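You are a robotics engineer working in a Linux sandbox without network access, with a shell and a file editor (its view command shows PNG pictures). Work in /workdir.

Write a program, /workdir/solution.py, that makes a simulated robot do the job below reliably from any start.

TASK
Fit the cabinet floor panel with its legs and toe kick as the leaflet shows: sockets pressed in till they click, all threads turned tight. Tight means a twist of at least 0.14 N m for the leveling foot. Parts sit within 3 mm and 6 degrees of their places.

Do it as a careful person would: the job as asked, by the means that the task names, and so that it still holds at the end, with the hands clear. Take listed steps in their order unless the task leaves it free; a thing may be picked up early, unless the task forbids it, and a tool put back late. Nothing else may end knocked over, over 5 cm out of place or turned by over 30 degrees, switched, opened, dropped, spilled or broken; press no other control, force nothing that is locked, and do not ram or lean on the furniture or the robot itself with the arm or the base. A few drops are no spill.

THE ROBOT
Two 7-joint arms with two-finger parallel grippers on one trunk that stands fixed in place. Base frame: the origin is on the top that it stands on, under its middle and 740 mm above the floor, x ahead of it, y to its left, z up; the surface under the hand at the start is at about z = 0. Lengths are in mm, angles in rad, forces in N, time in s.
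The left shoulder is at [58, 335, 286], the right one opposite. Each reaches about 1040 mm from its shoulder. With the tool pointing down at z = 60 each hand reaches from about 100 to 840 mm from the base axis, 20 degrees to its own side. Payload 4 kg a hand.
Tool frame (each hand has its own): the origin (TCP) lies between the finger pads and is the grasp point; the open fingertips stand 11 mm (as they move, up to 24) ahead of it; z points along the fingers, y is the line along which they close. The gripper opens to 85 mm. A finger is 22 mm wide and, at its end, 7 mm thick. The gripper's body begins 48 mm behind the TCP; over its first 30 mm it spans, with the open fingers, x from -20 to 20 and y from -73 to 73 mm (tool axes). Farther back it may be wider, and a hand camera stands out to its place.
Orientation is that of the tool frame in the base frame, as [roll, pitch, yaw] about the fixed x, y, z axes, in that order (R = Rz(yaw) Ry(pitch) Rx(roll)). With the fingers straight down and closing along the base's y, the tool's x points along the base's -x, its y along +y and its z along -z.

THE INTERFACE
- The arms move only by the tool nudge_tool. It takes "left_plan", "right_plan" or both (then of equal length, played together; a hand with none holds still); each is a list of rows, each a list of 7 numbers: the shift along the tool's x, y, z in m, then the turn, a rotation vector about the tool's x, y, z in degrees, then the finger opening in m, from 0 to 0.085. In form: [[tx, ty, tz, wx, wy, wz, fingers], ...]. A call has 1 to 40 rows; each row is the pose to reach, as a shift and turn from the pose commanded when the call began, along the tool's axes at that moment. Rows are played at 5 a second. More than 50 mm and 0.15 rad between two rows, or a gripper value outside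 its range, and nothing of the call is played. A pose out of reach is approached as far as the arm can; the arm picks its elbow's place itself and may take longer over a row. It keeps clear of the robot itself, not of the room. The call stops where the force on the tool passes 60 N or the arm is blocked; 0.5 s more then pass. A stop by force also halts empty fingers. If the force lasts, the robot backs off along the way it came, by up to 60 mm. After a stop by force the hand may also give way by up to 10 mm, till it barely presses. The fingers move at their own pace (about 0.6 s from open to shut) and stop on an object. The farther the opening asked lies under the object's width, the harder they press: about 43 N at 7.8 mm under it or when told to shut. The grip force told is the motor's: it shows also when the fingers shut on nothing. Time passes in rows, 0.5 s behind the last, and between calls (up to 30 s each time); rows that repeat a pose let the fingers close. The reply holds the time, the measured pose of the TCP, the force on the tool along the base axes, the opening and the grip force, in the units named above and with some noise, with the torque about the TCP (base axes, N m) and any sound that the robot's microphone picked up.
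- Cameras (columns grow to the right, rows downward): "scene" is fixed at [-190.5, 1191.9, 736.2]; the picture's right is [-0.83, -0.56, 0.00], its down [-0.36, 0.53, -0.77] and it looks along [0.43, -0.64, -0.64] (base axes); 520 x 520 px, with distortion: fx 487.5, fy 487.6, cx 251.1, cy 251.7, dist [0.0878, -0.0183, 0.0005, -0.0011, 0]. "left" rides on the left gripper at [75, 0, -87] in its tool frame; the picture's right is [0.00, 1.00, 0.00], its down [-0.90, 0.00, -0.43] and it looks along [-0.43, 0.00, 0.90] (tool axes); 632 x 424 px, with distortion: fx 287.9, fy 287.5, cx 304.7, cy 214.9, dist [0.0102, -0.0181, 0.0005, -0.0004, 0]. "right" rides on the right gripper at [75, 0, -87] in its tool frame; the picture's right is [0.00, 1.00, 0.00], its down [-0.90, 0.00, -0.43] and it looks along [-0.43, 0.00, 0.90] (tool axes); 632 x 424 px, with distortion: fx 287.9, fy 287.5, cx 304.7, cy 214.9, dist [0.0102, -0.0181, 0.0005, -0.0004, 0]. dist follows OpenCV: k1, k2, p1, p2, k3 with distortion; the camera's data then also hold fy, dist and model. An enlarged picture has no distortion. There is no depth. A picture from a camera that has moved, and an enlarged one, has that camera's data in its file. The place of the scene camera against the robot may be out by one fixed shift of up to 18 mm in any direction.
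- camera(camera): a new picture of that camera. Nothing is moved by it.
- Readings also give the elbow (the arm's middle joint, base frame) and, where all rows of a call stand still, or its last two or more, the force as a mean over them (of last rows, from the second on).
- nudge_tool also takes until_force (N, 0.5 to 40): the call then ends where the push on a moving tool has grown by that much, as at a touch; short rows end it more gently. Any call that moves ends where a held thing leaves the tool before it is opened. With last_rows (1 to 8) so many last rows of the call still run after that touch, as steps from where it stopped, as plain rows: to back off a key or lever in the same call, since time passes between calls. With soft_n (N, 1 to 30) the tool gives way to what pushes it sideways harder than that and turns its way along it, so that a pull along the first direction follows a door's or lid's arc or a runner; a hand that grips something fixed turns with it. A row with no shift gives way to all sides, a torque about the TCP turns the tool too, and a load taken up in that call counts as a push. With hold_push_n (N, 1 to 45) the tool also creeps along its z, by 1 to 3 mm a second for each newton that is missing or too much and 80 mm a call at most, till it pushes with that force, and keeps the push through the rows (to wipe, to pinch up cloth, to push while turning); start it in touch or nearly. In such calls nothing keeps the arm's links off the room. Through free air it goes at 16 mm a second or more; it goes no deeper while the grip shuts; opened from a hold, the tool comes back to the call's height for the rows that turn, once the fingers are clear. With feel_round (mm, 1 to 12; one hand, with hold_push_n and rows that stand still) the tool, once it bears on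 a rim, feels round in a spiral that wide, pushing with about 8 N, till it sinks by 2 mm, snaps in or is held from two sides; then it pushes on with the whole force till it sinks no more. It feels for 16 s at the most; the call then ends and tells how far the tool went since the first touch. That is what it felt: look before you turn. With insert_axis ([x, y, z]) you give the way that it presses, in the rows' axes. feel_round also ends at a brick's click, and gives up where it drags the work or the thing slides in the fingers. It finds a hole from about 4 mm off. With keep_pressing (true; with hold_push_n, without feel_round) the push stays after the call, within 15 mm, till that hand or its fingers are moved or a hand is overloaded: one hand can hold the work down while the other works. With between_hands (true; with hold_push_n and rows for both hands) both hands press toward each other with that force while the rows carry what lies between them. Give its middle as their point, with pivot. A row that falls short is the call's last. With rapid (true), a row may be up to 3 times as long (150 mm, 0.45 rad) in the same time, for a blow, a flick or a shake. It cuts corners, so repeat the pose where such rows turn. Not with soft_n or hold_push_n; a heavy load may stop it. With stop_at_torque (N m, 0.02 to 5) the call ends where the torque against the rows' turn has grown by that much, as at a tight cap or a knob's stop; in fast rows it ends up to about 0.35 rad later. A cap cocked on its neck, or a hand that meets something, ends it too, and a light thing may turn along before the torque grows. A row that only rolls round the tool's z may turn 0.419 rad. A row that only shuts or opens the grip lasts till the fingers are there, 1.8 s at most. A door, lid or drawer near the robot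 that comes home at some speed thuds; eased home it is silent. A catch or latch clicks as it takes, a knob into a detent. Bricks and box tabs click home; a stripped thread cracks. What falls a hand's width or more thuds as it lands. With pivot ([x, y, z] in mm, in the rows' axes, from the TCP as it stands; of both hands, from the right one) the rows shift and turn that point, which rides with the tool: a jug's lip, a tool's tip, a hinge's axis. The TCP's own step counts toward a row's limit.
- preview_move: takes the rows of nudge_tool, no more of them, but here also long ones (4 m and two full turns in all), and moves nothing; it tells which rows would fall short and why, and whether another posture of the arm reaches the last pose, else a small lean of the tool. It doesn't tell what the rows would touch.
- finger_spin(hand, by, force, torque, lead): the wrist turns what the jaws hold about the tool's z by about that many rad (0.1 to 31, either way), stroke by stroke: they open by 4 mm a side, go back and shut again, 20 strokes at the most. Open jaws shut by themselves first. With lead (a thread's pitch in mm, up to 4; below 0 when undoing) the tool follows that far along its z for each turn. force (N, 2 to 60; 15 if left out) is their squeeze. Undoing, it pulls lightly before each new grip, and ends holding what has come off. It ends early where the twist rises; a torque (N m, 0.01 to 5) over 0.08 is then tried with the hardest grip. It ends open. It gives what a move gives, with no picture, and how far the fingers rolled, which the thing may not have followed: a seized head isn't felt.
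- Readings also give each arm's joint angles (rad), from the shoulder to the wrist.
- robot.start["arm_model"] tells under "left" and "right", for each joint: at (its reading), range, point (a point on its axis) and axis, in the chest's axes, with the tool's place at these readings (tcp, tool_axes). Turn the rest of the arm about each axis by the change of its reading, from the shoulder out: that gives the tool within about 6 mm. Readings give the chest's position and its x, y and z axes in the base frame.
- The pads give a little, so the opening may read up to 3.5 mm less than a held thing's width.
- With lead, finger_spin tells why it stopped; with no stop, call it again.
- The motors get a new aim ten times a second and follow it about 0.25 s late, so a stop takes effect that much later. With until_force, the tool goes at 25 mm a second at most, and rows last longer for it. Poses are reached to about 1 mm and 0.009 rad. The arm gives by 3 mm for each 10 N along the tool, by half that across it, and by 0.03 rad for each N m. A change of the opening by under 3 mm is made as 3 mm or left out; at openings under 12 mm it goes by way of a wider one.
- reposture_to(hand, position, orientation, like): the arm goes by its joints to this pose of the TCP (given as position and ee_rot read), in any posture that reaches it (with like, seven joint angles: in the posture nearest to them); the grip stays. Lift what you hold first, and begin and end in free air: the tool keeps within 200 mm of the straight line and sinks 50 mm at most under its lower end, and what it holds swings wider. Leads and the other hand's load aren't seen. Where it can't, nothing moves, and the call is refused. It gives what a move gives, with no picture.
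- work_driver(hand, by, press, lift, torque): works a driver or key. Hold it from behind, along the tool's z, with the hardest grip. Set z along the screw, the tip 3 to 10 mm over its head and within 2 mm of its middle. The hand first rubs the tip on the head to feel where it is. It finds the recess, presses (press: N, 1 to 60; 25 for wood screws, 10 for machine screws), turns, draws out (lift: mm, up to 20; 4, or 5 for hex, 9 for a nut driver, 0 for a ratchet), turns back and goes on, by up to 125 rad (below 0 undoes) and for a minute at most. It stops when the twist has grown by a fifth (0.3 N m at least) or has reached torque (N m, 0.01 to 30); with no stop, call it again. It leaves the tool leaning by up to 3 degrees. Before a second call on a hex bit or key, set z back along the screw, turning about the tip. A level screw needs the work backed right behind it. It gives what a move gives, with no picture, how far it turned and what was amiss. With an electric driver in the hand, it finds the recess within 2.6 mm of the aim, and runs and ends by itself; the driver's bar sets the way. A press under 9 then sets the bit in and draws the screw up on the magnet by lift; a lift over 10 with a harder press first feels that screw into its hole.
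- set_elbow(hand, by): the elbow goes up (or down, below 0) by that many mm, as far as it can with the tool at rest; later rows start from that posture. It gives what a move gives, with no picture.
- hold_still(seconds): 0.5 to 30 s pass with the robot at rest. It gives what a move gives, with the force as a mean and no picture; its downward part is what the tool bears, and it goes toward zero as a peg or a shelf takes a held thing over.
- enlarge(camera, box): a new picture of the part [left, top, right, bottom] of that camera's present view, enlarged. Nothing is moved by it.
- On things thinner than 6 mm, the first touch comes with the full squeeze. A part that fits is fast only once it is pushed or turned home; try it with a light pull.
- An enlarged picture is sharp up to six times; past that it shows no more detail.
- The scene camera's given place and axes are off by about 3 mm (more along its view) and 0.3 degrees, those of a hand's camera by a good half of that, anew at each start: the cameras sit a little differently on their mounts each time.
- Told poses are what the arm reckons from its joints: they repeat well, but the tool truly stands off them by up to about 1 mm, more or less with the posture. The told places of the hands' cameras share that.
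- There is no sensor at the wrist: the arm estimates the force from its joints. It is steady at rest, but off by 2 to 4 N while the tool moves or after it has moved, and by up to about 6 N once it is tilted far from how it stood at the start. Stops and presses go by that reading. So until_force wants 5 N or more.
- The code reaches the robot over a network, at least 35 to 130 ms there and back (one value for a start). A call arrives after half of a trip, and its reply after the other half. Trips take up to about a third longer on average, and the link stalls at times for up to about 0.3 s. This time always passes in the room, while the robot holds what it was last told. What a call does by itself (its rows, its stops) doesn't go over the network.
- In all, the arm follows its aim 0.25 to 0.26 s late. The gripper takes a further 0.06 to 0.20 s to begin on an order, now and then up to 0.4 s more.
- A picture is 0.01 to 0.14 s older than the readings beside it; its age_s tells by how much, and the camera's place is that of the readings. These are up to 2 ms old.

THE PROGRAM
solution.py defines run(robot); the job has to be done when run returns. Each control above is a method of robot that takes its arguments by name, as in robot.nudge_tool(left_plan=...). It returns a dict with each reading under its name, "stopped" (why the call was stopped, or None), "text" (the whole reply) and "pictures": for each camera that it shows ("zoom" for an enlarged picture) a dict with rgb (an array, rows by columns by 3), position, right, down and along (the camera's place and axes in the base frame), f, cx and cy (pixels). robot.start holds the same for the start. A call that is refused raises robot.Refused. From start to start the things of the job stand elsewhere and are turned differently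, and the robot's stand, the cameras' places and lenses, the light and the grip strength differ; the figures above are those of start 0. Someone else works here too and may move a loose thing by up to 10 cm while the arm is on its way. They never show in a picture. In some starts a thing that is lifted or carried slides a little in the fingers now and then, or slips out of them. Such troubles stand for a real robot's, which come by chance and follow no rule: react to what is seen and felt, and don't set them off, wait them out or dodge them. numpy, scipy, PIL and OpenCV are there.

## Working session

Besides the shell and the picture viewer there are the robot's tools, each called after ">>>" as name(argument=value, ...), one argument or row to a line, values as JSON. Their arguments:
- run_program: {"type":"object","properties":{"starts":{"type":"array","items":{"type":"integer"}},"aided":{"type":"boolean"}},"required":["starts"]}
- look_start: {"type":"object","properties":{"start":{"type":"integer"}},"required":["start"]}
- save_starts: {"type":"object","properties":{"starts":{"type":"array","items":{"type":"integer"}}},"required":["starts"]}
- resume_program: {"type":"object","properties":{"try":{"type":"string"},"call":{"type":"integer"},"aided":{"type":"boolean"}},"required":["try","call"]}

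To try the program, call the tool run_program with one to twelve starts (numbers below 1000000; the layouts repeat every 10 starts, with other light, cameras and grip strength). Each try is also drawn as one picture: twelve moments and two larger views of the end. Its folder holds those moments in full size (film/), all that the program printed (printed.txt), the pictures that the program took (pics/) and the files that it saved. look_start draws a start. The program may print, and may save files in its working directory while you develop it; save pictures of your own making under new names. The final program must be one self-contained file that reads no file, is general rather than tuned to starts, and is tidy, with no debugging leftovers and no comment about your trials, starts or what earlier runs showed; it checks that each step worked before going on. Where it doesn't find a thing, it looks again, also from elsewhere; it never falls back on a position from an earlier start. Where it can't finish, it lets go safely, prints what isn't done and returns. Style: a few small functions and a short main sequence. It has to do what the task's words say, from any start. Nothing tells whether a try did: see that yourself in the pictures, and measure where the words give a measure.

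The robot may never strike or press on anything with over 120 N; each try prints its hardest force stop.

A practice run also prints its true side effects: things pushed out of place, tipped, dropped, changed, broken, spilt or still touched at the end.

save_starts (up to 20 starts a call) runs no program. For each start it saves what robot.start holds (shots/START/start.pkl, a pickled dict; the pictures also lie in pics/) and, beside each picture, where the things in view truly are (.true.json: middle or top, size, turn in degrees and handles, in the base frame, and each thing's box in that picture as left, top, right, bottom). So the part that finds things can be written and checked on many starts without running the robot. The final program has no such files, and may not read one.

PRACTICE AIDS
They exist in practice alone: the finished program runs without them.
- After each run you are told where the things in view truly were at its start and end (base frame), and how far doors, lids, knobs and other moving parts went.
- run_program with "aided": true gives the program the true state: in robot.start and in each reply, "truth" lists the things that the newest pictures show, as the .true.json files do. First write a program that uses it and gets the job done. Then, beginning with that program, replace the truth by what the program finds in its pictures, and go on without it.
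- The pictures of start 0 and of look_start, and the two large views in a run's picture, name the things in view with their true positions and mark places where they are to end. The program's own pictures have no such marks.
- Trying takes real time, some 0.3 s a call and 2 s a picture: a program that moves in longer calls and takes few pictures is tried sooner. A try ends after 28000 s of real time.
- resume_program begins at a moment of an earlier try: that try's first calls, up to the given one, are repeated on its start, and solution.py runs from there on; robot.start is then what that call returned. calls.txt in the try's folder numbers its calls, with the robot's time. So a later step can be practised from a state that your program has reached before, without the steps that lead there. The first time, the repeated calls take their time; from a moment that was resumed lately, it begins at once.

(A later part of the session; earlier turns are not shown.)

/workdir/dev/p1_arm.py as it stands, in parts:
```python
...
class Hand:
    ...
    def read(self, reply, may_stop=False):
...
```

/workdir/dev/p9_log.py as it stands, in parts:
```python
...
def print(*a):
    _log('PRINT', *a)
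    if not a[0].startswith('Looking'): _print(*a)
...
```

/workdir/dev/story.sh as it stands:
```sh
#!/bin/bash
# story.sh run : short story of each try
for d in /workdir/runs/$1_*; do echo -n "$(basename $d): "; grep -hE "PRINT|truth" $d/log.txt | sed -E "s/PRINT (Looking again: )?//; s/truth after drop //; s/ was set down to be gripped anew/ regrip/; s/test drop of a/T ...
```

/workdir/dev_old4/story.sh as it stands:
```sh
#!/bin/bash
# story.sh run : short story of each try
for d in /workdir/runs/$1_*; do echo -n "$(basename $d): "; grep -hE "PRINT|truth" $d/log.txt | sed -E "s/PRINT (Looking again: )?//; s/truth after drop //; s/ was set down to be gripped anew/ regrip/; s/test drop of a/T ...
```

>>> run_program(
  starts=[51,52,53,54,55,56,57,58,59,60],
)

```text
start 51: the program ran to its end; ended at 1204 s after 553 calls; force stops 0; side effects: none; picture: runs/031_start51/film.png
truly, at the start (base frame, mm): cabinet floor panel middle [342.0, 93.0, 10.0], turned -92.0 degrees; cabinet leg middle [125.0, 48.0, 47.0], turned -108.0 degrees; cabinet leg middle [382.0, -270.0, 47.0], turned -125.0 degrees; cabinet leg middle [210.0, -259.0, 47.0], turned 54.0 degrees; cabinet leg middle [564.0, -250.0, 47.0], turned 47.0 degrees; toe kick middle [350.0, 299.0, 52.0], turned 0.0 degrees; leg socket middle [569.0, 337.0, 21.0], turned -106.0 degrees; leveling foot middle [126.0, -186.0, 16.0], turned -57.0 degrees; leg socket middle [170.0, 432.0, 21.0], turned -172.0 degrees; leveling foot middle [113.0, -50.0, 16.0], turned 137.0 degrees; leg socket middle [456.0, 446.0, 21.0], turned -55.0 degrees; leveling foot middle [444.0, -147.0, 16.0], turned -63.0 degrees; leg socket middle [283.0, 470.0, 21.0], turned 112.0 degrees; leveling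 foot middle [301.0, -180.0, 16.0], turned -136.0 degrees; leaflet middle [593.0, 48.0, 133.0], turned -89.0 degrees; bumper tin middle [425.0, 585.0, 10.0], turned -90.0 degrees
truly, at the end (base frame, mm): cabinet floor panel middle [335.0, 95.0, 10.0], turned -91.0 degrees; cabinet leg middle [414.0, 198.0, 72.0], turned -141.0 degrees; cabinet leg middle [267.0, -9.0, 72.0], turned -97.0 degrees; cabinet leg middle [409.0, -12.0, 72.0], turned 90.0 degrees; cabinet leg middle [272.0, 201.0, 72.0], turned 143.0 degrees; toe kick middle [256.0, 96.0, 65.0], turned -91.0 degrees; leg socket middle [414.0, 198.0, 29.0], turned 106.0 degrees; leveling foot middle [409.0, -12.0, 115.0], turned -35.0 degrees; leg socket middle [272.0, 201.0, 29.0], turned 83.0 degrees; leveling foot middle [267.0, -9.0, 115.0], turned 164.0 degrees; leg socket middle [267.0, -9.0, 29.0], turned -115.0 degrees; leveling foot middle [272.0, 201.0, 115.0], turned 64.0 degrees; leg socket middle [409.0, -12.0, 29.0], turned 37.0 degrees; leveling foot middle [414.0, 198.0, 115.0], turned -109.0 degrees; teal box middle [140.0, 800.0, 2.0], turned -90.0 degrees; teal box right side middle [140.0, 679.0, 2.0], turned to 0.0 degrees (shut 90.0, open 0.0)
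truly, parts that move: teal box right side turns from 90 (shut) to 0 (open) degrees: 0 at the start, 0 to 0 on the way, 0 at the end; teal box lid turns from 90 (shut) to 0 (open) degrees: 0 at the start, 0 to 0 on the way, 0 at the end; teal box back wall turns from 90 (shut) to 0 (open) degrees: -0 at the start, -0 to -0 on the way, -0 at the end
Done.

start 52: the program ran to its end; ended at 1123 s after 502 calls; force stops 0; side effects: none; picture: runs/031_start52/film.png
truly, at the start (base frame, mm): cabinet floor panel middle [317.0, -6.0, 10.0], turned -91.0 degrees; cabinet leg middle [339.0, -395.0, 47.0], turned 149.0 degrees; cabinet leg middle [471.0, 27.0, 47.0], turned 9.0 degrees; cabinet leg middle [211.0, -223.0, 47.0], turned 140.0 degrees; toe kick middle [350.0, 199.0, 52.0], turned 0.0 degrees; leveling foot middle [191.0, -335.0, 16.0], turned -164.0 degrees; leg socket middle [381.0, 296.0, 21.0], turned -25.0 degrees; leveling foot middle [324.0, -263.0, 16.0], turned -81.0 degrees; leg socket middle [481.0, 290.0, 21.0], turned -155.0 degrees; leveling foot middle [457.0, -276.0, 16.0], turned -111.0 degrees; leg socket middle [420.0, 385.0, 21.0], turned -105.0 degrees; leveling foot middle [418.0, -376.0, 16.0], turned -161.0 degrees; leaflet middle [604.0, -30.0, 133.0], turned -90.0 degrees; bumper tin middle [425.0, 485.0, 10.0], turned -90.0 degrees; wax carton middle [357.0, 485.0, 9.0], turned -88.0 degrees; pin carton middle [290.0, 485.0, 10.0], turned -94.0 degrees
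truly, at the end (base frame, mm): cabinet floor panel middle [318.0, -6.0, 10.0], turned -91.0 degrees; cabinet leg middle [250.0, -110.0, 72.0], turned -173.0 degrees; cabinet leg middle [253.0, 100.0, 72.0], turned -52.0 degrees; cabinet leg middle [392.0, -112.0, 72.0], turned -25.0 degrees; cabinet leg middle [396.0, 97.0, 72.0], turned 168.0 degrees; toe kick middle [238.0, -5.0, 65.0], turned -91.0 degrees; leg socket middle [392.0, -112.0, 29.0], turned -174.0 degrees; leveling foot middle [396.0, 97.0, 115.0], turned -165.0 degrees; leg socket middle [253.0, 100.0, 29.0], turned -100.0 degrees; leveling foot middle [253.0, 100.0, 115.0], turned -118.0 degrees; leg socket middle [395.0, 98.0, 29.0], turned 84.0 degrees; leveling foot middle [392.0, -112.0, 115.0], turned -159.0 degrees; leg socket middle [250.0, -110.0, 29.0], turned -165.0 degrees; leveling foot middle [250.0, -110.0, 115.0], turned -168.0 degrees; teal box middle [140.0, 700.0, 2.0], turned -90.0 degrees; teal box left side middle [140.0, 821.0, 2.0], turned to 0.0 degrees (shut 90.0, open 0.0)
truly, parts that move: teal box left side turns from 90 (shut) to 0 (open) degrees: 0 at the start, 0 to 0 on the way, 0 at the end; teal box front wall turns from 90 (shut) to 0 (open) degrees: -0 at the start, -0 to -0 on the way, -0 at the end; teal box left front ear turns from 90 (shut) to 0 (open) degrees: -0 at the start, -0 to -0 on the way, -0 at the end; teal box right lid wing turns from 90 (shut) to 0 (open) degrees: 0 at the start, 0 to 0 on the way, 0 at the end; teal box lid turns from 90 (shut) to 0 (open) degrees: 0 at the start, 0 to 0 on the way, 0 at the end; teal box left lid wing turns from 90 (shut) to 0 (open) degrees: 0 at the start, 0 to 0 on the way, 0 at the end; teal box right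 side turns from 90 (shut) to 0 (open) degrees: 0 at the start, 0 to 0 on the way, 0 at the end
Done.

start 53: the program ran to its end; ended at 1145 s after 534 calls; force stops 0; side effects: none; picture: runs/031_start53/film.png
truly, at the start (base frame, mm): cabinet floor panel middle [364.0, -22.0, 10.0], turned -89.0 degrees; cabinet leg middle [453.0, -227.0, 47.0], turned 119.0 degrees; cabinet leg middle [371.0, -223.0, 47.0], turned -89.0 degrees; cabinet leg middle [541.0, -335.0, 47.0], turned -61.0 degrees; cabinet leg middle [202.0, -213.0, 47.0], turned -81.0 degrees; toe kick middle [350.0, 199.0, 52.0], turned 0.0 degrees; leg socket middle [280.0, 283.0, 21.0], turned 103.0 degrees; leveling foot middle [156.0, 10.0, 16.0], turned -127.0 degrees; leg socket middle [387.0, 312.0, 21.0], turned -177.0 degrees; leveling foot middle [268.0, -271.0, 16.0], turned -94.0 degrees; leg socket middle [168.0, 335.0, 21.0], turned -147.0 degrees; leveling foot middle [314.0, -348.0, 16.0], turned 84.0 degrees; leg socket middle [572.0, 312.0, 21.0], turned -94.0 degrees; leveling foot middle [390.0, -349.0, 16.0], turned -103.0 degrees; leaflet middle [604.0, -30.0, 133.0], turned -90.0 degrees; wall tile middle [455.0, -483.0, 5.0], turned -89.0 degrees
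truly, at the end (base frame, mm): cabinet floor panel middle [363.0, -21.0, 10.0], turned -88.0 degrees; cabinet leg middle [294.0, 82.0, 72.0], turned 113.0 degrees; cabinet leg middle [300.0, -128.0, 72.0], turned -82.0 degrees; cabinet leg middle [443.0, -124.0, 72.0], turned -66.0 degrees; cabinet leg middle [436.0, 85.0, 72.0], turned -11.0 degrees; toe kick middle [284.0, -24.0, 65.0], turned -88.0 degrees; leg socket middle [436.0, 86.0, 29.0], turned 13.0 degrees; leveling foot middle [436.0, 85.0, 115.0], turned -12.0 degrees; leg socket middle [294.0, 82.0, 29.0], turned 123.0 degrees; leveling foot middle [300.0, -128.0, 115.0], turned -164.0 degrees; leg socket middle [442.0, -124.0, 29.0], turned -74.0 degrees; leveling foot middle [294.0, 82.0, 115.0], turned 79.0 degrees; leg socket middle [300.0, -128.0, 29.0], turned -105.0 degrees; leveling foot middle [443.0, -124.0, 115.0], turned -94.0 degrees; teal box middle [140.0, 700.0, 2.0], turned -90.0 degrees; teal box left side middle [140.0, 821.0, 2.0], turned to 0.0 degrees (shut 90.0, open 0.0)
truly, parts that move: teal box inner wall turns from 90 (shut) to 0 (open) degrees: -0 at the start, -0 to -0 on the way, -0 at the end; teal box right side turns from 90 (shut) to 0 (open) degrees: 0 at the start, 0 to 0 on the way, 0 at the end; teal box front wall turns from 90 (shut) to 0 (open) degrees: -0 at the start, -0 to -0 on the way, -0 at the end; teal box right lid wing turns from 90 (shut) to 0 (open) degrees: 0 at the start, 0 to 0 on the way, 0 at the end; teal box lid turns from 90 (shut) to 0 (open) degrees: 0 at the start, 0 to 0 on the way, 0 at the end; teal box left lid wing turns from 90 (shut) to 0 (open) degrees: 0 at the start, 0 to 0 on the way, 0 at the end; teal box back wall turns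 from 90 (shut) to 0 (open) degrees: -0 at the start, -0 to -0 on the way, -0 at the end; teal box left side turns from 90 (shut) to 0 (open) degrees: 0 at the start, 0 to 0 on the way, 0 at the end
Done.

start 54: the program ran to its end; ended at 1062 s after 499 calls; force stops 0; side effects: none; picture: runs/031_start54/film.png
truly, at the start (base frame, mm): cabinet floor panel middle [355.0, -42.0, 10.0], turned -83.0 degrees; cabinet leg middle [105.0, -179.0, 47.0], turned 24.0 degrees; cabinet leg middle [478.0, -369.0, 47.0], turned 155.0 degrees; cabinet leg middle [180.0, -160.0, 47.0], turned 149.0 degrees; cabinet leg middle [156.0, -276.0, 47.0], turned 10.0 degrees; toe kick middle [350.0, 199.0, 52.0], turned 0.0 degrees; leg socket middle [355.0, 360.0, 21.0], turned -14.0 degrees; leveling foot middle [222.0, -280.0, 16.0], turned -19.0 degrees; leg socket middle [113.0, 194.0, 21.0], turned -170.0 degrees; leveling foot middle [402.0, -303.0, 16.0], turned 93.0 degrees; leg socket middle [432.0, 279.0, 21.0], turned 5.0 degrees; leveling foot middle [325.0, -290.0, 16.0], turned 119.0 degrees; leg socket middle [458.0, 360.0, 21.0], turned 87.0 degrees; leveling foot middle [328.0, -381.0, 16.0], turned 110.0 degrees; leaflet middle [604.0, -30.0, 133.0], turned -90.0 degrees; wall tile middle [455.0, -483.0, 5.0], turned -89.0 degrees
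truly, at the end (base frame, mm): cabinet floor panel middle [355.0, -43.0, 10.0], turned -83.0 degrees; cabinet leg middle [303.0, -155.0, 72.0], turned 2.0 degrees; cabinet leg middle [444.0, -137.0, 72.0], turned 177.0 degrees; cabinet leg middle [418.0, 71.0, 72.0], turned 138.0 degrees; cabinet leg middle [277.0, 54.0, 72.0], turned 146.0 degrees; toe kick middle [276.0, -52.0, 65.0], turned -83.0 degrees; leg socket middle [277.0, 53.0, 29.0], turned -59.0 degrees; leveling foot middle [418.0, 71.0, 115.0], turned 14.0 degrees; leg socket middle [443.0, -138.0, 29.0], turned 70.0 degrees; leveling foot middle [444.0, -137.0, 115.0], turned 115.0 degrees; leg socket middle [418.0, 71.0, 29.0], turned 3.0 degrees; leveling foot middle [303.0, -155.0, 115.0], turned 53.0 degrees; leg socket middle [302.0, -155.0, 29.0], turned -33.0 degrees; leveling foot middle [277.0, 54.0, 115.0], turned -54.0 degrees; teal box middle [140.0, 700.0, 2.0], turned -90.0 degrees; teal box back wall middle [252.0, 700.0, 2.0], turned to -0.0 degrees (shut 90.0, open 0.0)
truly, parts that move: teal box back wall turns from 90 (shut) to 0 (open) degrees: -0 at the start, -0 to -0 on the way, -0 at the end; teal box front wall turns from 90 (shut) to 0 (open) degrees: -0 at the start, -0 to -0 on the way, -0 at the end; teal box right lid wing turns from 90 (shut) to 0 (open) degrees: 0 at the start, 0 to 0 on the way, 0 at the end; teal box lid turns from 90 (shut) to 0 (open) degrees: 0 at the start, 0 to 0 on the way, 0 at the end; teal box left lid wing turns from 90 (shut) to 0 (open) degrees: 0 at the start, 0 to 0 on the way, 0 at the end; teal box right side turns from 90 (shut) to 0 (open) degrees: 0 at the start, 0 to 0 on the way, 0 at the end
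Done.

start 55: the program ran to its end; ended at 1068 s after 501 calls; force stops 0; side effects: none; picture: runs/031_start55/film.png
truly, at the start (base frame, mm): cabinet floor panel middle [339.0, -61.0, 10.0], turned -90.0 degrees; cabinet leg middle [337.0, -308.0, 47.0], turned -17.0 degrees; cabinet leg middle [261.0, -305.0, 47.0], turned -103.0 degrees; cabinet leg middle [202.0, -374.0, 47.0], turned 72.0 degrees; cabinet leg middle [434.0, -253.0, 47.0], turned 136.0 degrees; toe kick middle [350.0, 199.0, 52.0], turned 0.0 degrees; leg socket middle [177.0, 322.0, 21.0], turned 149.0 degrees; leveling foot middle [155.0, -151.0, 16.0], turned 107.0 degrees; leg socket middle [145.0, -18.0, 21.0], turned 25.0 degrees; leveling foot middle [367.0, -376.0, 16.0], turned 105.0 degrees; leg socket middle [334.0, 338.0, 21.0], turned 150.0 degrees; leveling foot middle [65.0, -160.0, 16.0], turned -153.0 degrees; leg socket middle [542.0, 308.0, 21.0], turned 165.0 degrees; leveling foot middle [530.0, -335.0, 16.0], turned -56.0 degrees; wall tile middle [455.0, -483.0, 5.0], turned -89.0 degrees; wall tile middle [375.0, -483.0, 5.0], turned -88.0 degrees
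truly, at the end (base frame, mm): cabinet floor panel middle [339.0, -61.0, 10.0], turned -90.0 degrees; cabinet leg middle [416.0, 44.0, 72.0], turned 39.0 degrees; cabinet leg middle [416.0, -166.0, 72.0], turned -80.0 degrees; cabinet leg middle [273.0, -166.0, 72.0], turned 113.0 degrees; cabinet leg middle [274.0, 44.0, 72.0], turned 158.0 degrees; toe kick middle [260.0, -61.0, 65.0], turned -90.0 degrees; leg socket middle [415.0, -166.0, 29.0], turned -152.0 degrees; leveling foot middle [416.0, 44.0, 115.0], turned -137.0 degrees; leg socket middle [273.0, -166.0, 29.0], turned 39.0 degrees; leveling foot middle [416.0, -166.0, 115.0], turned 142.0 degrees; leg socket middle [273.0, 44.0, 29.0], turned 91.0 degrees; leveling foot middle [274.0, 44.0, 115.0], turned -40.0 degrees; leg socket middle [415.0, 44.0, 29.0], turned 165.0 degrees; leveling foot middle [273.0, -166.0, 115.0], turned -89.0 degrees; teal box middle [140.0, 700.0, 2.0], turned -90.0 degrees; teal box front wall middle [29.0, 700.0, 2.0], turned to -0.0 degrees (shut 90.0, open 0.0)
truly, parts that move: teal box front wall turns from 90 (shut) to 0 (open) degrees: -0 at the start, -0 to -0 on the way, -0 at the end; teal box right lid wing turns from 90 (shut) to 0 (open) degrees: 0 at the start, 0 to 0 on the way, 0 at the end; teal box lid turns from 90 (shut) to 0 (open) degrees: 0 at the start, 0 to 0 on the way, 0 at the end; teal box left lid wing turns from 90 (shut) to 0 (open) degrees: 0 at the start, 0 to 0 on the way, 0 at the end
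Done.

start 56: the program ran to its end; ended at 1274 s after 569 calls; force stops 0; side effects: none; picture: runs/031_start56/film.png
truly, at the start (base frame, mm): cabinet floor panel middle [333.0, 199.0, 10.0], turned -91.0 degrees; cabinet leg middle [127.0, 192.0, 47.0], turned 7.0 degrees; cabinet leg middle [430.0, -32.0, 47.0], turned 51.0 degrees; cabinet leg middle [244.0, 2.0, 47.0], turned 29.0 degrees; cabinet leg middle [328.0, -39.0, 47.0], turned 95.0 degrees; toe kick middle [350.0, 399.0, 52.0], turned 0.0 degrees; leg socket middle [278.0, 516.0, 21.0], turned 178.0 degrees; leveling foot middle [103.0, -162.0, 16.0], turned -63.0 degrees; leg socket middle [401.0, 594.0, 21.0], turned 7.0 degrees; leveling foot middle [249.0, -139.0, 16.0], turned 161.0 degrees; leg socket middle [397.0, 479.0, 21.0], turned -180.0 degrees; leveling foot middle [108.0, 14.0, 16.0], turned -23.0 degrees; leg socket middle [504.0, 534.0, 21.0], turned -116.0 degrees; leveling foot middle [592.0, -103.0, 16.0], turned 28.0 degrees; bumper tin middle [425.0, 685.0, 10.0], turned -90.0 degrees; wax carton middle [357.0, 685.0, 9.0], turned -88.0 degrees
truly, at the end (base frame, mm): cabinet floor panel middle [333.0, 199.0, 10.0], turned -91.0 degrees; cabinet leg middle [271.0, 306.0, 72.0], turned -2.0 degrees; cabinet leg middle [265.0, 97.0, 72.0], turned 45.0 degrees; cabinet leg middle [407.0, 92.0, 72.0], turned 40.0 degrees; cabinet leg middle [413.0, 303.0, 72.0], turned 99.0 degrees; toe kick middle [254.0, 201.0, 65.0], turned -91.0 degrees; leg socket middle [270.0, 306.0, 29.0], turned 122.0 degrees; leveling foot middle [407.0, 92.0, 115.0], turned -37.0 degrees; leg socket middle [412.0, 302.0, 29.0], turned -119.0 degrees; leveling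 foot middle [413.0, 303.0, 115.0], turned -143.0 degrees; leg socket middle [265.0, 96.0, 29.0], turned 31.0 degrees; leveling foot middle [271.0, 306.0, 115.0], turned -32.0 degrees; leg socket middle [407.0, 92.0, 29.0], turned 125.0 degrees; leveling foot middle [265.0, 97.0, 115.0], turned 96.0 degrees; teal box right side middle [140.0, 779.0, 2.0], turned to 0.0 degrees (shut 90.0, open 0.0); hinge pack middle [215.0, 685.0, 11.0], turned -87.0 degrees
truly, parts that move: teal box right side turns from 90 (shut) to 0 (open) degrees: 0 at the start, 0 to 0 on the way, 0 at the end; teal box right lid wing turns from 90 (shut) to 0 (open) degrees: 0 at the start, 0 to 0 on the way, 0 at the end; teal box lid turns from 90 (shut) to 0 (open) degrees: 0 at the start, 0 to 0 on the way, 0 at the end
Done.

start 57: the program ran to its end; ended at 1065 s after 502 calls; force stops 0; side effects: none; picture: runs/031_start57/film.png
truly, at the start (base frame, mm): cabinet floor panel middle [320.0, 167.0, 10.0], turned -89.0 degrees; cabinet leg middle [104.0, -35.0, 47.0], turned 143.0 degrees; cabinet leg middle [189.0, -29.0, 47.0], turned 3.0 degrees; cabinet leg middle [152.0, 98.0, 47.0], turned 8.0 degrees; cabinet leg middle [469.0, -136.0, 47.0], turned 96.0 degrees; toe kick middle [350.0, 399.0, 52.0], turned 0.0 degrees; leg socket middle [252.0, 492.0, 21.0], turned 24.0 degrees; leveling foot middle [37.0, -109.0, 16.0], turned 52.0 degrees; leg socket middle [102.0, 514.0, 21.0], turned 50.0 degrees; leveling foot middle [229.0, -97.0, 16.0], turned 61.0 degrees; leg socket middle [316.0, 580.0, 21.0], turned 175.0 degrees; leveling foot middle [400.0, -82.0, 16.0], turned 66.0 degrees; leg socket middle [580.0, 446.0, 21.0], turned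 9.0 degrees; leveling foot middle [566.0, -118.0, 16.0], turned -63.0 degrees; bumper tin middle [425.0, 685.0, 10.0], turned -90.0 degrees; wax carton middle [357.0, 685.0, 9.0], turned -88.0 degrees
truly, at the end (base frame, mm): cabinet floor panel middle [318.0, 165.0, 10.0], turned -90.0 degrees; cabinet leg middle [252.0, 270.0, 72.0], turned 140.0 degrees; cabinet leg middle [395.0, 60.0, 72.0], turned -16.0 degrees; cabinet leg middle [393.0, 271.0, 72.0], turned 50.0 degrees; cabinet leg middle [253.0, 60.0, 72.0], turned 101.0 degrees; toe kick middle [239.0, 164.0, 65.0], turned -90.0 degrees; leg socket middle [395.0, 61.0, 29.0], turned -81.0 degrees; leveling foot middle [253.0, 60.0, 115.0], turned 103.0 degrees; leg socket middle [251.0, 270.0, 29.0], turned -55.0 degrees; leveling foot middle [393.0, 271.0, 115.0], turned 103.0 degrees; leg socket middle [253.0, 60.0, 29.0], turned 70.0 degrees; leveling foot middle [395.0, 60.0, 115.0], turned 46.0 degrees; leg socket middle [393.0, 271.0, 29.0], turned -141.0 degrees; leveling foot middle [252.0, 270.0, 115.0], turned -5.0 degrees; teal box right side middle [140.0, 779.0, 2.0], turned to 0.0 degrees (shut 90.0, open 0.0); hinge pack middle [215.0, 685.0, 11.0], turned -87.0 degrees
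truly, parts that move: teal box right side turns from 90 (shut) to 0 (open) degrees: 0 at the start, 0 to 0 on the way, 0 at the end; teal box right lid wing turns from 90 (shut) to 0 (open) degrees: 0 at the start, 0 to 0 on the way, 0 at the end; teal box lid turns from 90 (shut) to 0 (open) degrees: 0 at the start, 0 to 0 on the way, 0 at the end; teal box right front ear turns from 90 (shut) to 0 (open) degrees: -0 at the start, -0 to -0 on the way, -0 at the end
Done.

start 58: the program ran to its end; ended at 1177 s after 539 calls; force stops 0; side effects: none; picture: runs/031_start58/film.png
truly, at the start (base frame, mm): cabinet floor panel middle [308.0, 377.0, 10.0], turned -93.0 degrees; cabinet leg middle [254.0, 163.0, 47.0], turned 150.0 degrees; cabinet leg middle [403.0, 17.0, 47.0], turned 15.0 degrees; cabinet leg middle [570.0, 117.0, 47.0], turned 17.0 degrees; cabinet leg middle [596.0, 47.0, 47.0], turned 26.0 degrees; toe kick middle [335.0, 584.0, 46.0], turned 180.0 degrees; leg socket middle [139.0, 682.0, 21.0], turned 5.0 degrees; leveling foot middle [499.0, 99.0, 16.0], turned 84.0 degrees; leg socket middle [229.0, 697.0, 21.0], turned 121.0 degrees; leveling foot middle [19.0, 174.0, 16.0], turned -71.0 degrees; leg socket middle [411.0, 779.0, 21.0], turned -121.0 degrees; leveling foot middle [190.0, 50.0, 16.0], turned -58.0 degrees; leg socket middle [548.0, 740.0, 21.0], turned -174.0 degrees; leveling foot middle [400.0, 156.0, 16.0], turned -136.0 degrees; wall tile middle [375.0, -83.0, 5.0], turned -88.0 degrees; wall tile middle [455.0, -83.0, 5.0], turned -89.0 degrees
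truly, at the end (base frame, mm): cabinet floor panel middle [307.0, 375.0, 10.0], turned -93.0 degrees; cabinet leg middle [378.0, 266.0, 72.0], turned 162.0 degrees; cabinet leg middle [389.0, 476.0, 72.0], turned 66.0 degrees; cabinet leg middle [236.0, 274.0, 72.0], turned 120.0 degrees; cabinet leg middle [248.0, 484.0, 72.0], turned 78.0 degrees; toe kick middle [228.0, 380.0, 65.0], turned -93.0 degrees; leg socket middle [235.0, 274.0, 29.0], turned -103.0 degrees; leveling foot middle [248.0, 484.0, 115.0], turned 153.0 degrees; leg socket middle [247.0, 484.0, 29.0], turned 35.0 degrees; leveling foot middle [236.0, 274.0, 115.0], turned -164.0 degrees; leg socket middle [377.0, 266.0, 29.0], turned 179.0 degrees; leveling foot middle [378.0, 266.0, 115.0], turned -28.0 degrees; leg socket middle [389.0, 476.0, 29.0], turned 170.0 degrees; leveling foot middle [389.0, 476.0, 115.0], turned -69.0 degrees; hinge pack middle [215.0, 885.0, 11.0], turned -87.0 degrees; pin carton middle [290.0, 885.0, 10.0], turned -94.0 degrees
Done.

start 59: the program ran to its end; ended at 1350 s after 610 calls; force stops 0; side effects: none; picture: runs/031_start59/film.png
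truly, at the start (base frame, mm): cabinet floor panel middle [364.0, -23.0, 10.0], turned -93.0 degrees; cabinet leg middle [130.0, -223.0, 47.0], turned -62.0 degrees; cabinet leg middle [399.0, -274.0, 47.0], turned 82.0 degrees; cabinet leg middle [93.0, -83.0, 47.0], turned 90.0 degrees; cabinet leg middle [450.0, -226.0, 47.0], turned -3.0 degrees; toe kick middle [350.0, 199.0, 52.0], turned 0.0 degrees; leg socket middle [152.0, 357.0, 21.0], turned -82.0 degrees; leveling foot middle [218.0, -229.0, 16.0], turned 10.0 degrees; leveling foot middle [331.0, -268.0, 16.0], turned -141.0 degrees; leg socket middle [418.0, 303.0, 21.0], turned 41.0 degrees; leveling foot middle [273.0, -374.0, 16.0], turned 92.0 degrees; leg socket middle [601.0, 270.0, 21.0], turned 64.0 degrees; leveling foot middle [617.0, -311.0, 16.0], turned 111.0 degrees; bumper tin middle [425.0, 485.0, 10.0], turned -90.0 degrees; wax carton middle [357.0, 485.0, 9.0], turned -88.0 degrees; leaflet middle [604.0, 615.0, 133.0], turned -90.0 degrees
truly, at the end (base frame, mm): cabinet floor panel middle [364.0, -23.0, 10.0], turned -93.0 degrees; cabinet leg middle [446.0, 78.0, 72.0], turned -111.0 degrees; cabinet leg middle [304.0, 85.0, 72.0], turned 105.0 degrees; cabinet leg middle [293.0, -124.0, 72.0], turned 125.0 degrees; cabinet leg middle [435.0, -132.0, 72.0], turned -19.0 degrees; toe kick middle [285.0, -19.0, 65.0], turned -93.0 degrees; leg socket middle [435.0, -132.0, 29.0], turned 4.0 degrees; leveling foot middle [446.0, 78.0, 115.0], turned 67.0 degrees; leg socket middle [446.0, 78.0, 29.0], turned 170.0 degrees; leveling foot middle [304.0, 85.0, 115.0], turned -171.0 degrees; leg socket middle [293.0, -125.0, 29.0], turned -18.0 degrees; leveling foot middle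 [435.0, -132.0, 115.0], turned 121.0 degrees; leg socket middle [304.0, 85.0, 29.0], turned -54.0 degrees; leveling foot middle [293.0, -124.0, 115.0], turned 167.0 degrees; teal box middle [140.0, 700.0, 2.0], turned -90.0 degrees; teal box back wall middle [252.0, 700.0, 2.0], turned to -0.0 degrees (shut 90.0, open 0.0)
truly, parts that move: teal box back wall turns from 90 (shut) to 0 (open) degrees: -0 at the start, -0 to -0 on the way, -0 at the end; teal box right side turns from 90 (shut) to 0 (open) degrees: 0 at the start, 0 to 0 on the way, 0 at the end; teal box front wall turns from 90 (shut) to 0 (open) degrees: -0 at the start, -0 to -0 on the way, -0 at the end; teal box right lid wing turns from 90 (shut) to 0 (open) degrees: 0 at the start, 0 to 0 on the way, 0 at the end; teal box lid turns from 90 (shut) to 0 (open) degrees: 0 at the start, 0 to 0 on the way, 0 at the end; teal box left lid wing turns from 90 (shut) to 0 (open) degrees: 0 at the start, 0 to 0 on the way, 0 at the end; teal box left back ear turns from 90 (shut) to 0 (open) degrees: 0 at the start, 0 to 0 on the way, 0 at the end; teal box left side turns from 90 (shut) to 0 (open) degrees: 0 at the start, 0 to 0 on the way, 0 at the end
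Done.

start 60: the program ran to its end; ended at 1067 s after 521 calls; force stops 1, the hardest at 61 N; side effects: none; picture: runs/031_start60/film.png
truly, at the start (base frame, mm): cabinet floor panel middle [256.0, 536.0, 10.0], turned -88.0 degrees; cabinet leg middle [394.0, 165.0, 47.0], turned -41.0 degrees; cabinet leg middle [424.0, 575.0, 47.0], turned 86.0 degrees; cabinet leg middle [340.0, 286.0, 47.0], turned -98.0 degrees; cabinet leg middle [254.0, 306.0, 47.0], turned 91.0 degrees; toe kick middle [300.0, 749.0, 52.0], turned 0.0 degrees; leg socket middle [40.0, 790.0, 21.0], turned -139.0 degrees; leveling foot middle [52.0, 605.0, 16.0], turned 13.0 degrees; leg socket middle [229.0, 904.0, 21.0], turned 117.0 degrees; leveling foot middle [426.0, 247.0, 16.0], turned -131.0 degrees; leg socket middle [328.0, 919.0, 21.0], turned -34.0 degrees; leveling foot middle [218.0, 210.0, 16.0], turned 117.0 degrees; leg socket middle [543.0, 790.0, 21.0], turned -108.0 degrees; leveling foot middle [531.0, 202.0, 16.0], turned -32.0 degrees; leaflet middle [554.0, 520.0, 133.0], turned -90.0 degrees; wall tile middle [405.0, 67.0, 5.0], turned -89.0 degrees
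truly, at the end (base frame, mm): cabinet floor panel middle [257.0, 536.0, 10.0], turned -88.0 degrees; cabinet leg middle [336.0, 434.0, 72.0], turned 30.0 degrees; cabinet leg middle [188.0, 640.0, 72.0], turned -21.0 degrees; cabinet leg middle [330.0, 644.0, 72.0], turned -17.0 degrees; cabinet leg middle [194.0, 430.0, 72.0], turned 167.0 degrees; toe kick middle [178.0, 535.0, 65.0], turned -88.0 degrees; leg socket middle [336.0, 434.0, 29.0], turned 147.0 degrees; leveling foot middle [330.0, 644.0, 115.0], turned -71.0 degrees; leg socket middle [188.0, 639.0, 29.0], turned 102.0 degrees; leveling foot middle [188.0, 640.0, 115.0], turned -148.0 degrees; leg socket middle [330.0, 644.0, 29.0], turned -34.0 degrees; leveling foot middle [194.0, 430.0, 115.0], turned -167.0 degrees; leg socket middle [194.0, 430.0, 29.0], turned 147.0 degrees; leveling foot middle [336.0, 434.0, 115.0], turned 24.0 degrees
Done.
```

```bash
cd /workdir; dev/story.sh 031 400 | grep -v '^$'; grep -h screw_down runs/031_*/log.txt | awk '{print $4}' | sort -n | uniq -c | tr '\n' ' '; echo; grep -n -i -B3 -A3 "60 N\|force on the tool passed\|stopped" runs/031_start60/moves.txt | grep -v "until\|touch" | grep -i -B3 -A3 "6[01]" | cut -c1-260 | head -5; grep -ho "\['[^]]*\]$" runs/031_start60/moves.txt | sed -E 's/[0-9.]+/N/g' | sort | uniq -c | sort -rn | cut -c1-220 | head -20
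```

```text
031_start51: [321] the place for a leg moved?. [1204] Done. 
031_start52: [1123] Done. 
031_start53: [726] foot moved?. [1144] Done. 
031_start54: [1062] Done. 
031_start55: [1068] Done. 
031_start56: [116] SLIP. [202] SLIP. [1274] Done. 
031_start57: [1065] Done. 
031_start58: [360] foot moved?. [1177] Done. 
031_start59: [148] the fingers did not shut on a socket. [248] SLIP. [412] SLIP. [1350] Done. 
031_start60: [1067] Done. 
      1 131.2       1 131.4       1 131.5       1 131.6       3 131.7       8 131.8       6 131.9       8 132.0       6 132.1       1 132.2       1 132.3       2 132.4       1 133.2 
48-  126.8 l move<ease_off<let_go<insert                  p[187.  638.4  47.7] F[-2.  -1.1  5.9] Tz -0.26 gap 38.1 43.7 q[-1.2  0.5 -0.   2.2  0.   0.4  0.1] []
49-  127.6 l move<ease_off<let_go<insert                  p[187.  638.4  47.8] F[-2.  -0.9  3.5] Tz -0.27 gap 38.1 43.3 q[-1.2  0.5 -0.   2.2  0.   0.4  0.1] []
--
60-  147.2 l jump<go_round<travel<insert<fit_part         p[323.1 631.8 171.1] F[-1.4  0.2 -2.1] Tz -0.03 gap 38.7 43.8 q[-0.9  0.4  0.   1.9  0.   0.9 -0.2] []
61-  148.5 l move<lower<insert                            p[328.2 642.5 106.3] F[-0.9 -2.4 -3.7] Tz 0.01 gap 38.7 43.7 q[-0.9  0.5  0.   1.9 -0.   0.7 -0.2] []
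    236 ['stops so far: N, the hardest at N N']
      7 ['stopped in row N (left hand): the force on the tool changed by as much as was asked; the commanded pose now li']
      6 ['stops so far: N, the hardest at N N', 'stopped in row N (left hand): the held thing left the tool; the commanded pose is now the measured one']
      6 ['stops so far: N, the hardest at N N', 'stopped in row N (left hand): the force on the tool changed by as much as was asked; the commanded pose now li']
      4 ['stopped in row N (left hand): the force on the tool changed by as much as was asked; the commanded pose now l']
      4 ['heard: snap']
      1 ['stops so far: N, the hardest at N N', 'stopped in row N (left hand): the force on the tool passed its limit at N N (the readings are from after the']
```

View /workdir/runs/031_start60/film.png

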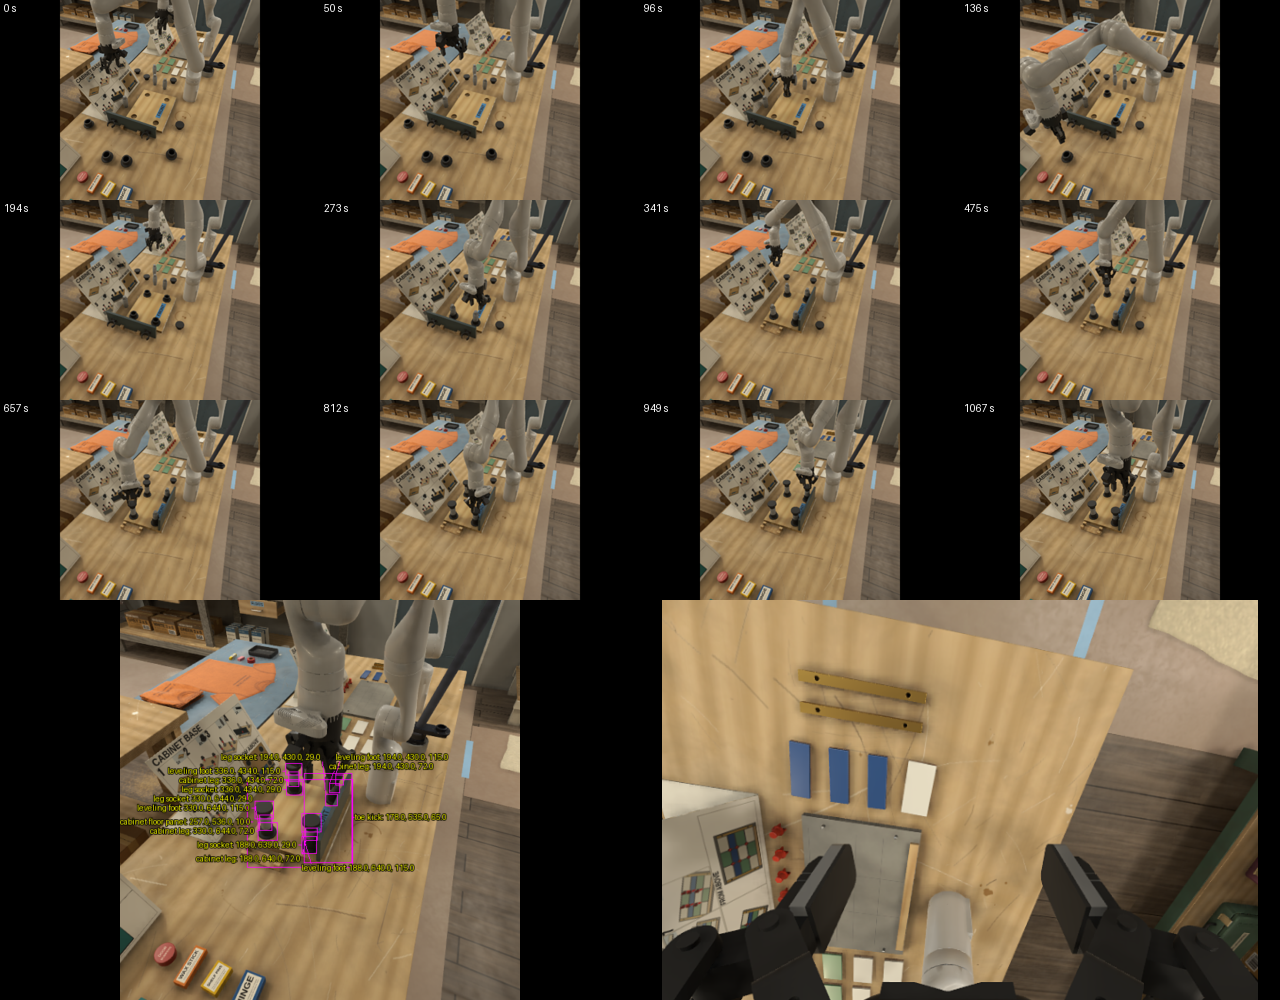

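```bash
cd /workdir; n=$(grep -n "passed its limit" runs/031_start60/moves.txt | cut -d: -f1); sed -n "$((n-4)),$((n+8))p" runs/031_start60/moves.txt | sed -E 's/ q\[[^]]*\]//; s/ +/ /g' | cut -c1-230; echo; grep -c "left the tool" runs/031_*/moves.txt; grep "left the tool" runs/031_start60/moves.txt | sed -E 's/ q\[[^]]*\]//; s/ +/ /g' | cut -c1-170; grep -E "screw_down|plan_strokes" runs/031_start60/log.txt; grep -l "133.2" runs/031_*/log.txt
```

```text
 480.1 l stroke<screw_down p[336.6 434. 155.4] F[-3.2 2.4 17.5] Tz -0.03 gap 25.9 1.3 []
 480.9 l move<ease_off<stroke<screw_down p[335.7 432. 158.3] F[-2. -2.3 -2.8] Tz -0.13 gap 25.9 0.0 []
 485.7 l stroke<screw_down p[336.1 432.2 158.1] F[-0.6 -2.1 -2.8] Tz -0.14 gap 25.9 0.0 []
 486.4 l move<stroke<screw_down p[335.4 431.8 155.7] F[-2.1 -0.2 -4.7] Tz -0.02 gap 25.9 0.1 []
 490.0 l stroke<screw_down p[337.1 432.3 155.1] F[-1.9 -2.1 1.5] Tz -0.05 gap 22.7 0.1 ['stops so far: 1, the hardest at 61 N', 'stopped in row 13 (left hand): the force on the tool passed its limit at 61 N (the readings are from 
 492.4 l stroke<screw_down p[337. 432.3 154.9] F[-3.4 -0.4 -0.2] Tz -0.1 gap 25.9 0.1 ['stops so far: 1, the hardest at 61 N']
 493.2 l move<stroke<screw_down p[335.2 431.5 155.2] F[-1.4 0.6 -2.5] Tz -0.09 gap 25.9 0.4 ['stops so far: 1, the hardest at 61 N']
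 495.3 l stroke<screw_down p[336.9 432.1 154.9] F[-7.6 -3.8 46.5] Tz -0.13 gap 25.9 11.4 ['stops so far: 1, the hardest at 61 N']
 496.2 l move<ease_off<stroke<screw_down p[334.9 432.1 156.9] F[-1.8 -1.2 -3.1] Tz -0.13 gap 26.9 0.5 ['stops so far: 1, the hardest at 61 N', 'stopped in row 1 (left hand): the held thing left the tool; the commanded pose is now 
 496.9 l stroke<screw_down p[335. 432.1 157. ] F[-1.9 -1.1 -3.1] Tz -0.13 gap 26.4 0.0 ['stops so far: 1, the hardest at 61 N']
 497.9 l move<tighten<tighten<next_step p[334.5 432.3 217.1] F[-1.3 -2.4 -2.3] Tz -0.14 gap 26.4 0.1 ['stops so far: 1, the hardest at 61 N']
 502.8 l jump<go_round<travel<pick<fit_part p[ 52.5 607.4 197.5] F[-1.9 -3. -4.4] Tz -0.13 gap 26.4 0.0 ['stops so far: 1, the hardest at 61 N']
 504.0 l move<pick<fit_part<next_step p[ 52.7 607.4 197. ] F[-1. -0.7 -4.1] Tz -0.13 gap 66.4 0.1 ['stops so far: 1, the hardest at 61 N']

runs/031_start51/moves.txt:6
runs/031_start52/moves.txt:7
runs/031_start53/moves.txt:6
runs/031_start54/moves.txt:4
runs/031_start55/moves.txt:8
runs/031_start56/moves.txt:10
runs/031_start57/moves.txt:5
runs/031_start58/moves.txt:4
runs/031_start59/moves.txt:7
runs/031_start60/moves.txt:6
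 496.2 l move<ease_off<stroke<screw_down p[334.9 432.1 156.9] F[-1.8 -1.2 -3.1] Tz -0.13 gap 26.9 0.5 ['stops so far: 1, the hardest at 61 N', 'stopped in row 1 (left han
 663.1 l move<ease_off<stroke<screw_down p[330. 642.5 155.8] F[-0.7 -0.8 -2.3] Tz -0.28 gap 22.7 0.5 ['stops so far: 1, the hardest at 61 N', 'stopped in row 1 (left hand
 669.8 l move<ease_off<stroke<screw_down p[330.9 643.2 155.1] F[-3.4 -0.9 -1.8] Tz -0.05 gap 23.2 0.4 ['stops so far: 1, the hardest at 61 N', 'stopped in row 1 (left han
 839.5 l move<ease_off<stroke<screw_down p[187.5 637.4 155.6] F[-4. -1.5 -1.9] Tz -0.2 gap 23.7 0.0 ['stops so far: 1, the hardest at 61 N', 'stopped in row 1 (left hand)
 882.3 l move<ease_off<stroke<screw_down p[207.4 422.8 172.2] F[-2.9 -1.1 -3.5] Tz -0.21 gap 25.9 0.1 ['stops so far: 1, the hardest at 61 N', 'stopped in row 1 (left han
 1027.0 l move<ease_off<stroke<screw_down p[206.3 423.5 157.3] F[-0.4 0.5 -3.7] Tz -0.23 gap 24.3 0.1 ['stops so far: 1, the hardest at 61 N', 'stopped in row 1 (left han
[350] plan_strokes left yaw -80 lean 0 w26 cost 1.9 160
[497] screw_down top 132.1
[522] plan_strokes left yaw -51 lean 0 w26 cost 1.9 160
[671] screw_down top 132.0
[696] plan_strokes left yaw -33 lean 0 w26 cost 1.9 160
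[846] screw_down top 131.9
[870] plan_strokes left yaw -88 lean -8 w26 cost 8.5 110
[1061] screw_down top 133.2
runs/031_start60/log.txt
```

```bash
cd /workdir; cat > dev/twist.py <<'E'
import sys,glob,re,numpy as np
for d in sorted(glob.glob(f'/workdir/runs/{sys.argv[1]}_*')):
    L=open(d+'/moves.txt').read().split('\n')
    rows=[]
    for l in L:
        m=re.match(r'\s*([\d.]+) (.) (\S+)\s+p\[(.*?)\] F\[(.*?)\] Tz (\S+) gap (\S+)',l)
        if m: rows.append((float(m[1]),m[3],np.array(m[5].split(),float),float(m[6]),'passed its' in l))
    out=[]
    ends=[i for i,r in enumerate(rows) if r[1].startswith('move<tighten') and rows[i-1][1].startswith('stroke')]
    for e in ends:
        starts=[i for i in range(e) if rows[i][1].startswith('move<stroke')]
        s=starts[-2]
        before,press,after=rows[s],rows[s+1],[r for r in rows[s+2:starts[-1]]][0]
        out.append(f'F{press[2][2]:.0f} Tz {before[3]:+.2f}>{press[3]:+.2f}>{after[3]:+.2f}'+'!'*press[4])
    print(d[-2:],' | '.join(out))
E
python dev/twist.py 031
```

```text
51 F46 Tz -0.15>+0.11>-0.06 | F49 Tz -0.02>+0.11>-0.01 | F44 Tz +0.02>+0.08>-0.05 | F46 Tz +0.00>-0.14>-0.14
52 F44 Tz +0.05>+0.14>-0.04 | F44 Tz +0.06>+0.14>-0.06 | F44 Tz +0.03>+0.07>-0.10 | F47 Tz +0.07>+0.27>+0.06
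53 F48 Tz +0.07>+0.12>+0.00 | F43 Tz +0.06>+0.14>+0.20 | F46 Tz +0.07>+0.39>+0.06 | F46 Tz +0.15>+0.25>+0.09
54 F44 Tz -0.05>+0.19>-0.07 | F46 Tz -0.06>+0.24>-0.16 | F46 Tz +0.06>-0.06>-0.20 | F47 Tz -0.08>+0.00>-0.06
55 F45 Tz +0.05>+0.37>+0.10 | F44 Tz +0.09>+0.27>+0.02 | F45 Tz +0.04>+0.14>+0.02 | F43 Tz +0.03>+0.33>+0.07
56 F46 Tz -0.01>-0.08>-0.34 | F45 Tz -0.02>+0.06>-0.20 | F45 Tz +0.02>+0.26>-0.07 | F45 Tz -0.11>+0.09>-0.32
57 F46 Tz +0.02>+0.17>-0.08 | F45 Tz +0.10>+0.10>-0.23 | F44 Tz +0.10>+0.10>-0.15 | F48 Tz +0.11>+0.20>-0.02
58 F44 Tz -0.23>+0.23>-0.04 | F46 Tz -0.03>+0.18>-0.04 | F45 Tz +0.00>+0.10>-0.10 | F44 Tz +0.09>+0.25>+0.00
59 F46 Tz -0.03>+0.14>-0.18 | F44 Tz +0.06>+0.20>+0.12 | F45 Tz +0.00>+0.36>+0.12 | F44 Tz +0.18>+0.22>+0.07
60 F2 Tz -0.02>-0.05>-0.10! | F44 Tz -0.33>+0.01>-0.28 | F50 Tz -0.04>-0.11>-0.20 | F44 Tz -0.12>+0.08>-0.07
```

```bash
cd /workdir; grep -h "thread" runs/025_*/log.txt | cut -c1-150 | head -24; ls runs | cut -c1-3 | uniq -c | tr '\n' ' '; cat dev/stats.py | head -40
```

```text
[625] thread (179.0, [113.0, 145.0], 0, 0) -> (179.0, [99.0, 131.0], 0, 0)
[814] thread (127.0, [113.0, 145.0], 0, 0) -> (127.0, [99.0, 131.0], 0, 0)
[990] thread (264.0, [113.0, 145.0], 0, 0) -> (264.0, [99.0, 131.0], 0, 0)
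[1166] thread (117.0, [113.0, 145.0], 0, 0) -> (117.0, [99.0, 131.0], 0, 0)
[573] thread (173.0, [113.0, 145.0], 0, 0) -> (172.0, [99.0, 131.0], 0, 0)
[745] thread (208.0, [113.0, 145.0], 0, 0) -> (208.0, [99.0, 131.0], 0, 0)
[920] thread (68.0, [113.0, 145.0], 0, 0) -> (68.0, [99.0, 131.0], 0, 0)
[1183] thread (76.0, [113.0, 145.0], 0, 0) -> (77.0, [99.0, 131.0], 0, 0)
[600] thread (254.0, [113.0, 145.0], 0, 0) -> (254.0, [99.0, 131.0], 0, 0)
[775] thread (334.0, [113.0, 145.0], 0, 0) -> (334.0, [99.0, 131.0], 0, 0)
[946] thread (291.0, [113.0, 145.0], 0, 0) -> (290.0, [99.0, 131.0], 0, 0)
[1130] thread (295.0, [113.0, 145.0], 0, 0) -> (295.0, [99.0, 131.0], 0, 0)
[539] thread (35.0, [113.0, 145.0], 0, 0) -> (35.0, [99.0, 132.0], 0, 0)
[714] thread (136.0, [113.0, 145.0], 0, 0) -> (137.0, [99.0, 131.0], 0, 0)
[887] thread (248.0, [113.0, 145.0], 0, 0) -> (248.0, [99.0, 131.0], 0, 0)
[1068] thread (28.0, [113.0, 145.0], 0, 0) -> (28.0, [99.0, 131.0], 0, 0)
[586] thread (31.0, [113.0, 145.0], 0, 0) -> (31.0, [99.0, 131.0], 0, 0)
[757] thread (330.0, [113.0, 145.0], 0, 0) -> (330.0, [99.0, 131.0], 0, 0)
[934] thread (144.0, [113.0, 145.0], 0, 0) -> (144.0, [99.0, 131.0], 0, 0)
[1116] thread (242.0, [113.0, 145.0], 0, 0) -> (242.0, [99.0, 131.0], 0, 0)
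[533] thread (139.0, [113.0, 145.0], 0, 0) -> (140.0, [99.0, 131.0], 0, 0)
[724] thread (246.0, [113.0, 145.0], 0, 0) -> (246.0, [99.0, 131.0], 0, 0)
[906] thread (60.0, [113.0, 145.0], 0, 0) -> (60.0, [99.0, 131.0], 0, 0)
[1087] thread (329.0, [113.0, 145.0], 0, 0) -> (329.0, [99.0, 131.0], 0, 0)
      1 002       1 003       1 004       1 005       1 006       1 007       1 008       1 009       1 010       1 011       1 012       1 013       1 014       1 015       1 016       1 017       1 018       1 019       1 020       3 021      10 022       2 023       1 024      12 025      10 026      10 027      10 028      10 029       8 030      10 031 import sys,glob,pickle; sys.path.insert(0,'dev')
from base import *
import collections
for run in sorted(glob.glob('runs/022_*'))+['runs/021_start20','runs/021_start23','runs/021_start28','runs/020_start3']:
    S=collections.defaultdict(list)
    for f in sorted(glob.glob(run+'/d*_survey.pkl'))[:8]+sorted(glob.glob(run+'/d*_grip.pkl')):
        p=pickle.load(open(f,'rb')); im=cv2.blur(p['rgb'].astype(np.float32),(3,3))
        def at(P):
            u,v=project(p,P)[0]
            return im[int(v+.5),int(u+.5)] if 5<u<625 and 5<v<245 else None
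        top=im[:245].reshape(-1,3)[::7]; L=np.log(top+2)
        w=(L[:,0]-L[:,2]); med=np.median(top[(w>0.3)&(top[:,1]>50)],0)
        S['wood'].append(med)
        for t in p['truth']:
            if 'foot_top_z' not in t: continue
            c=np.array([*t['centre'][:2],t['foot_top_z'][1]],float)
            if t['tilt']>5: continue
            n=t['name']
            if n=='cabinet leg': L_=[('leg',c),('legside',c-[0,0,35])]
            elif n=='leveling foot': L_=[('foot',c)]
            elif n=='leg socket': L_=[('bore',c),('ring',c+[16,0,0])]
            elif n=='cabinet floor panel': L_=[('panel',c+Rot.from_euler('z',t['yaw'],degrees=True).apply([0,40,0])),('label',c+Rot.from_euler('z',t['yaw'],degrees=True).apply([58,-62,0]))]
            elif n=='toe kick': L_=[('kick',c+Rot.from_euler('z',t['yaw'],degrees=True).apply([0,-24.3,0]))]
            else: L_=[]
            for k,P in L_:
                v=at(P)
                if v is not None: S[k].append(v); S[k+'r'].append(np.log(v+2)-np.log(med+2))
    out=run[-7:]+' wood '+str(np.median(S['wood'],0).astype(int))
    for k in ('leg','legside','foot','ring','bore','kick','label','panel'):
        a=np.array(S[k+'r']); 
        if len(a): out+=f"\n   {k:8s} dG {np.percentile(a[:,1],[3,50,97])} dRB {np.percentile(a[:,0]-a[:,2],[3,50,97])} dRG {np.percentile(a[:,0]-a[:,1],[3,50,97])}" if run[-2:] in('33','38') else ''
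    a=np.log(np.array(S['wood'])+2); b=np.log(np.array(S['leg'])+2)
    print(out,'   woodRB',np.percentile(a[:,0]-a[:,2],[0,50,100]),'legRB',np.percentile(b[:,0]-b[:,2],[0,50,100]))
```

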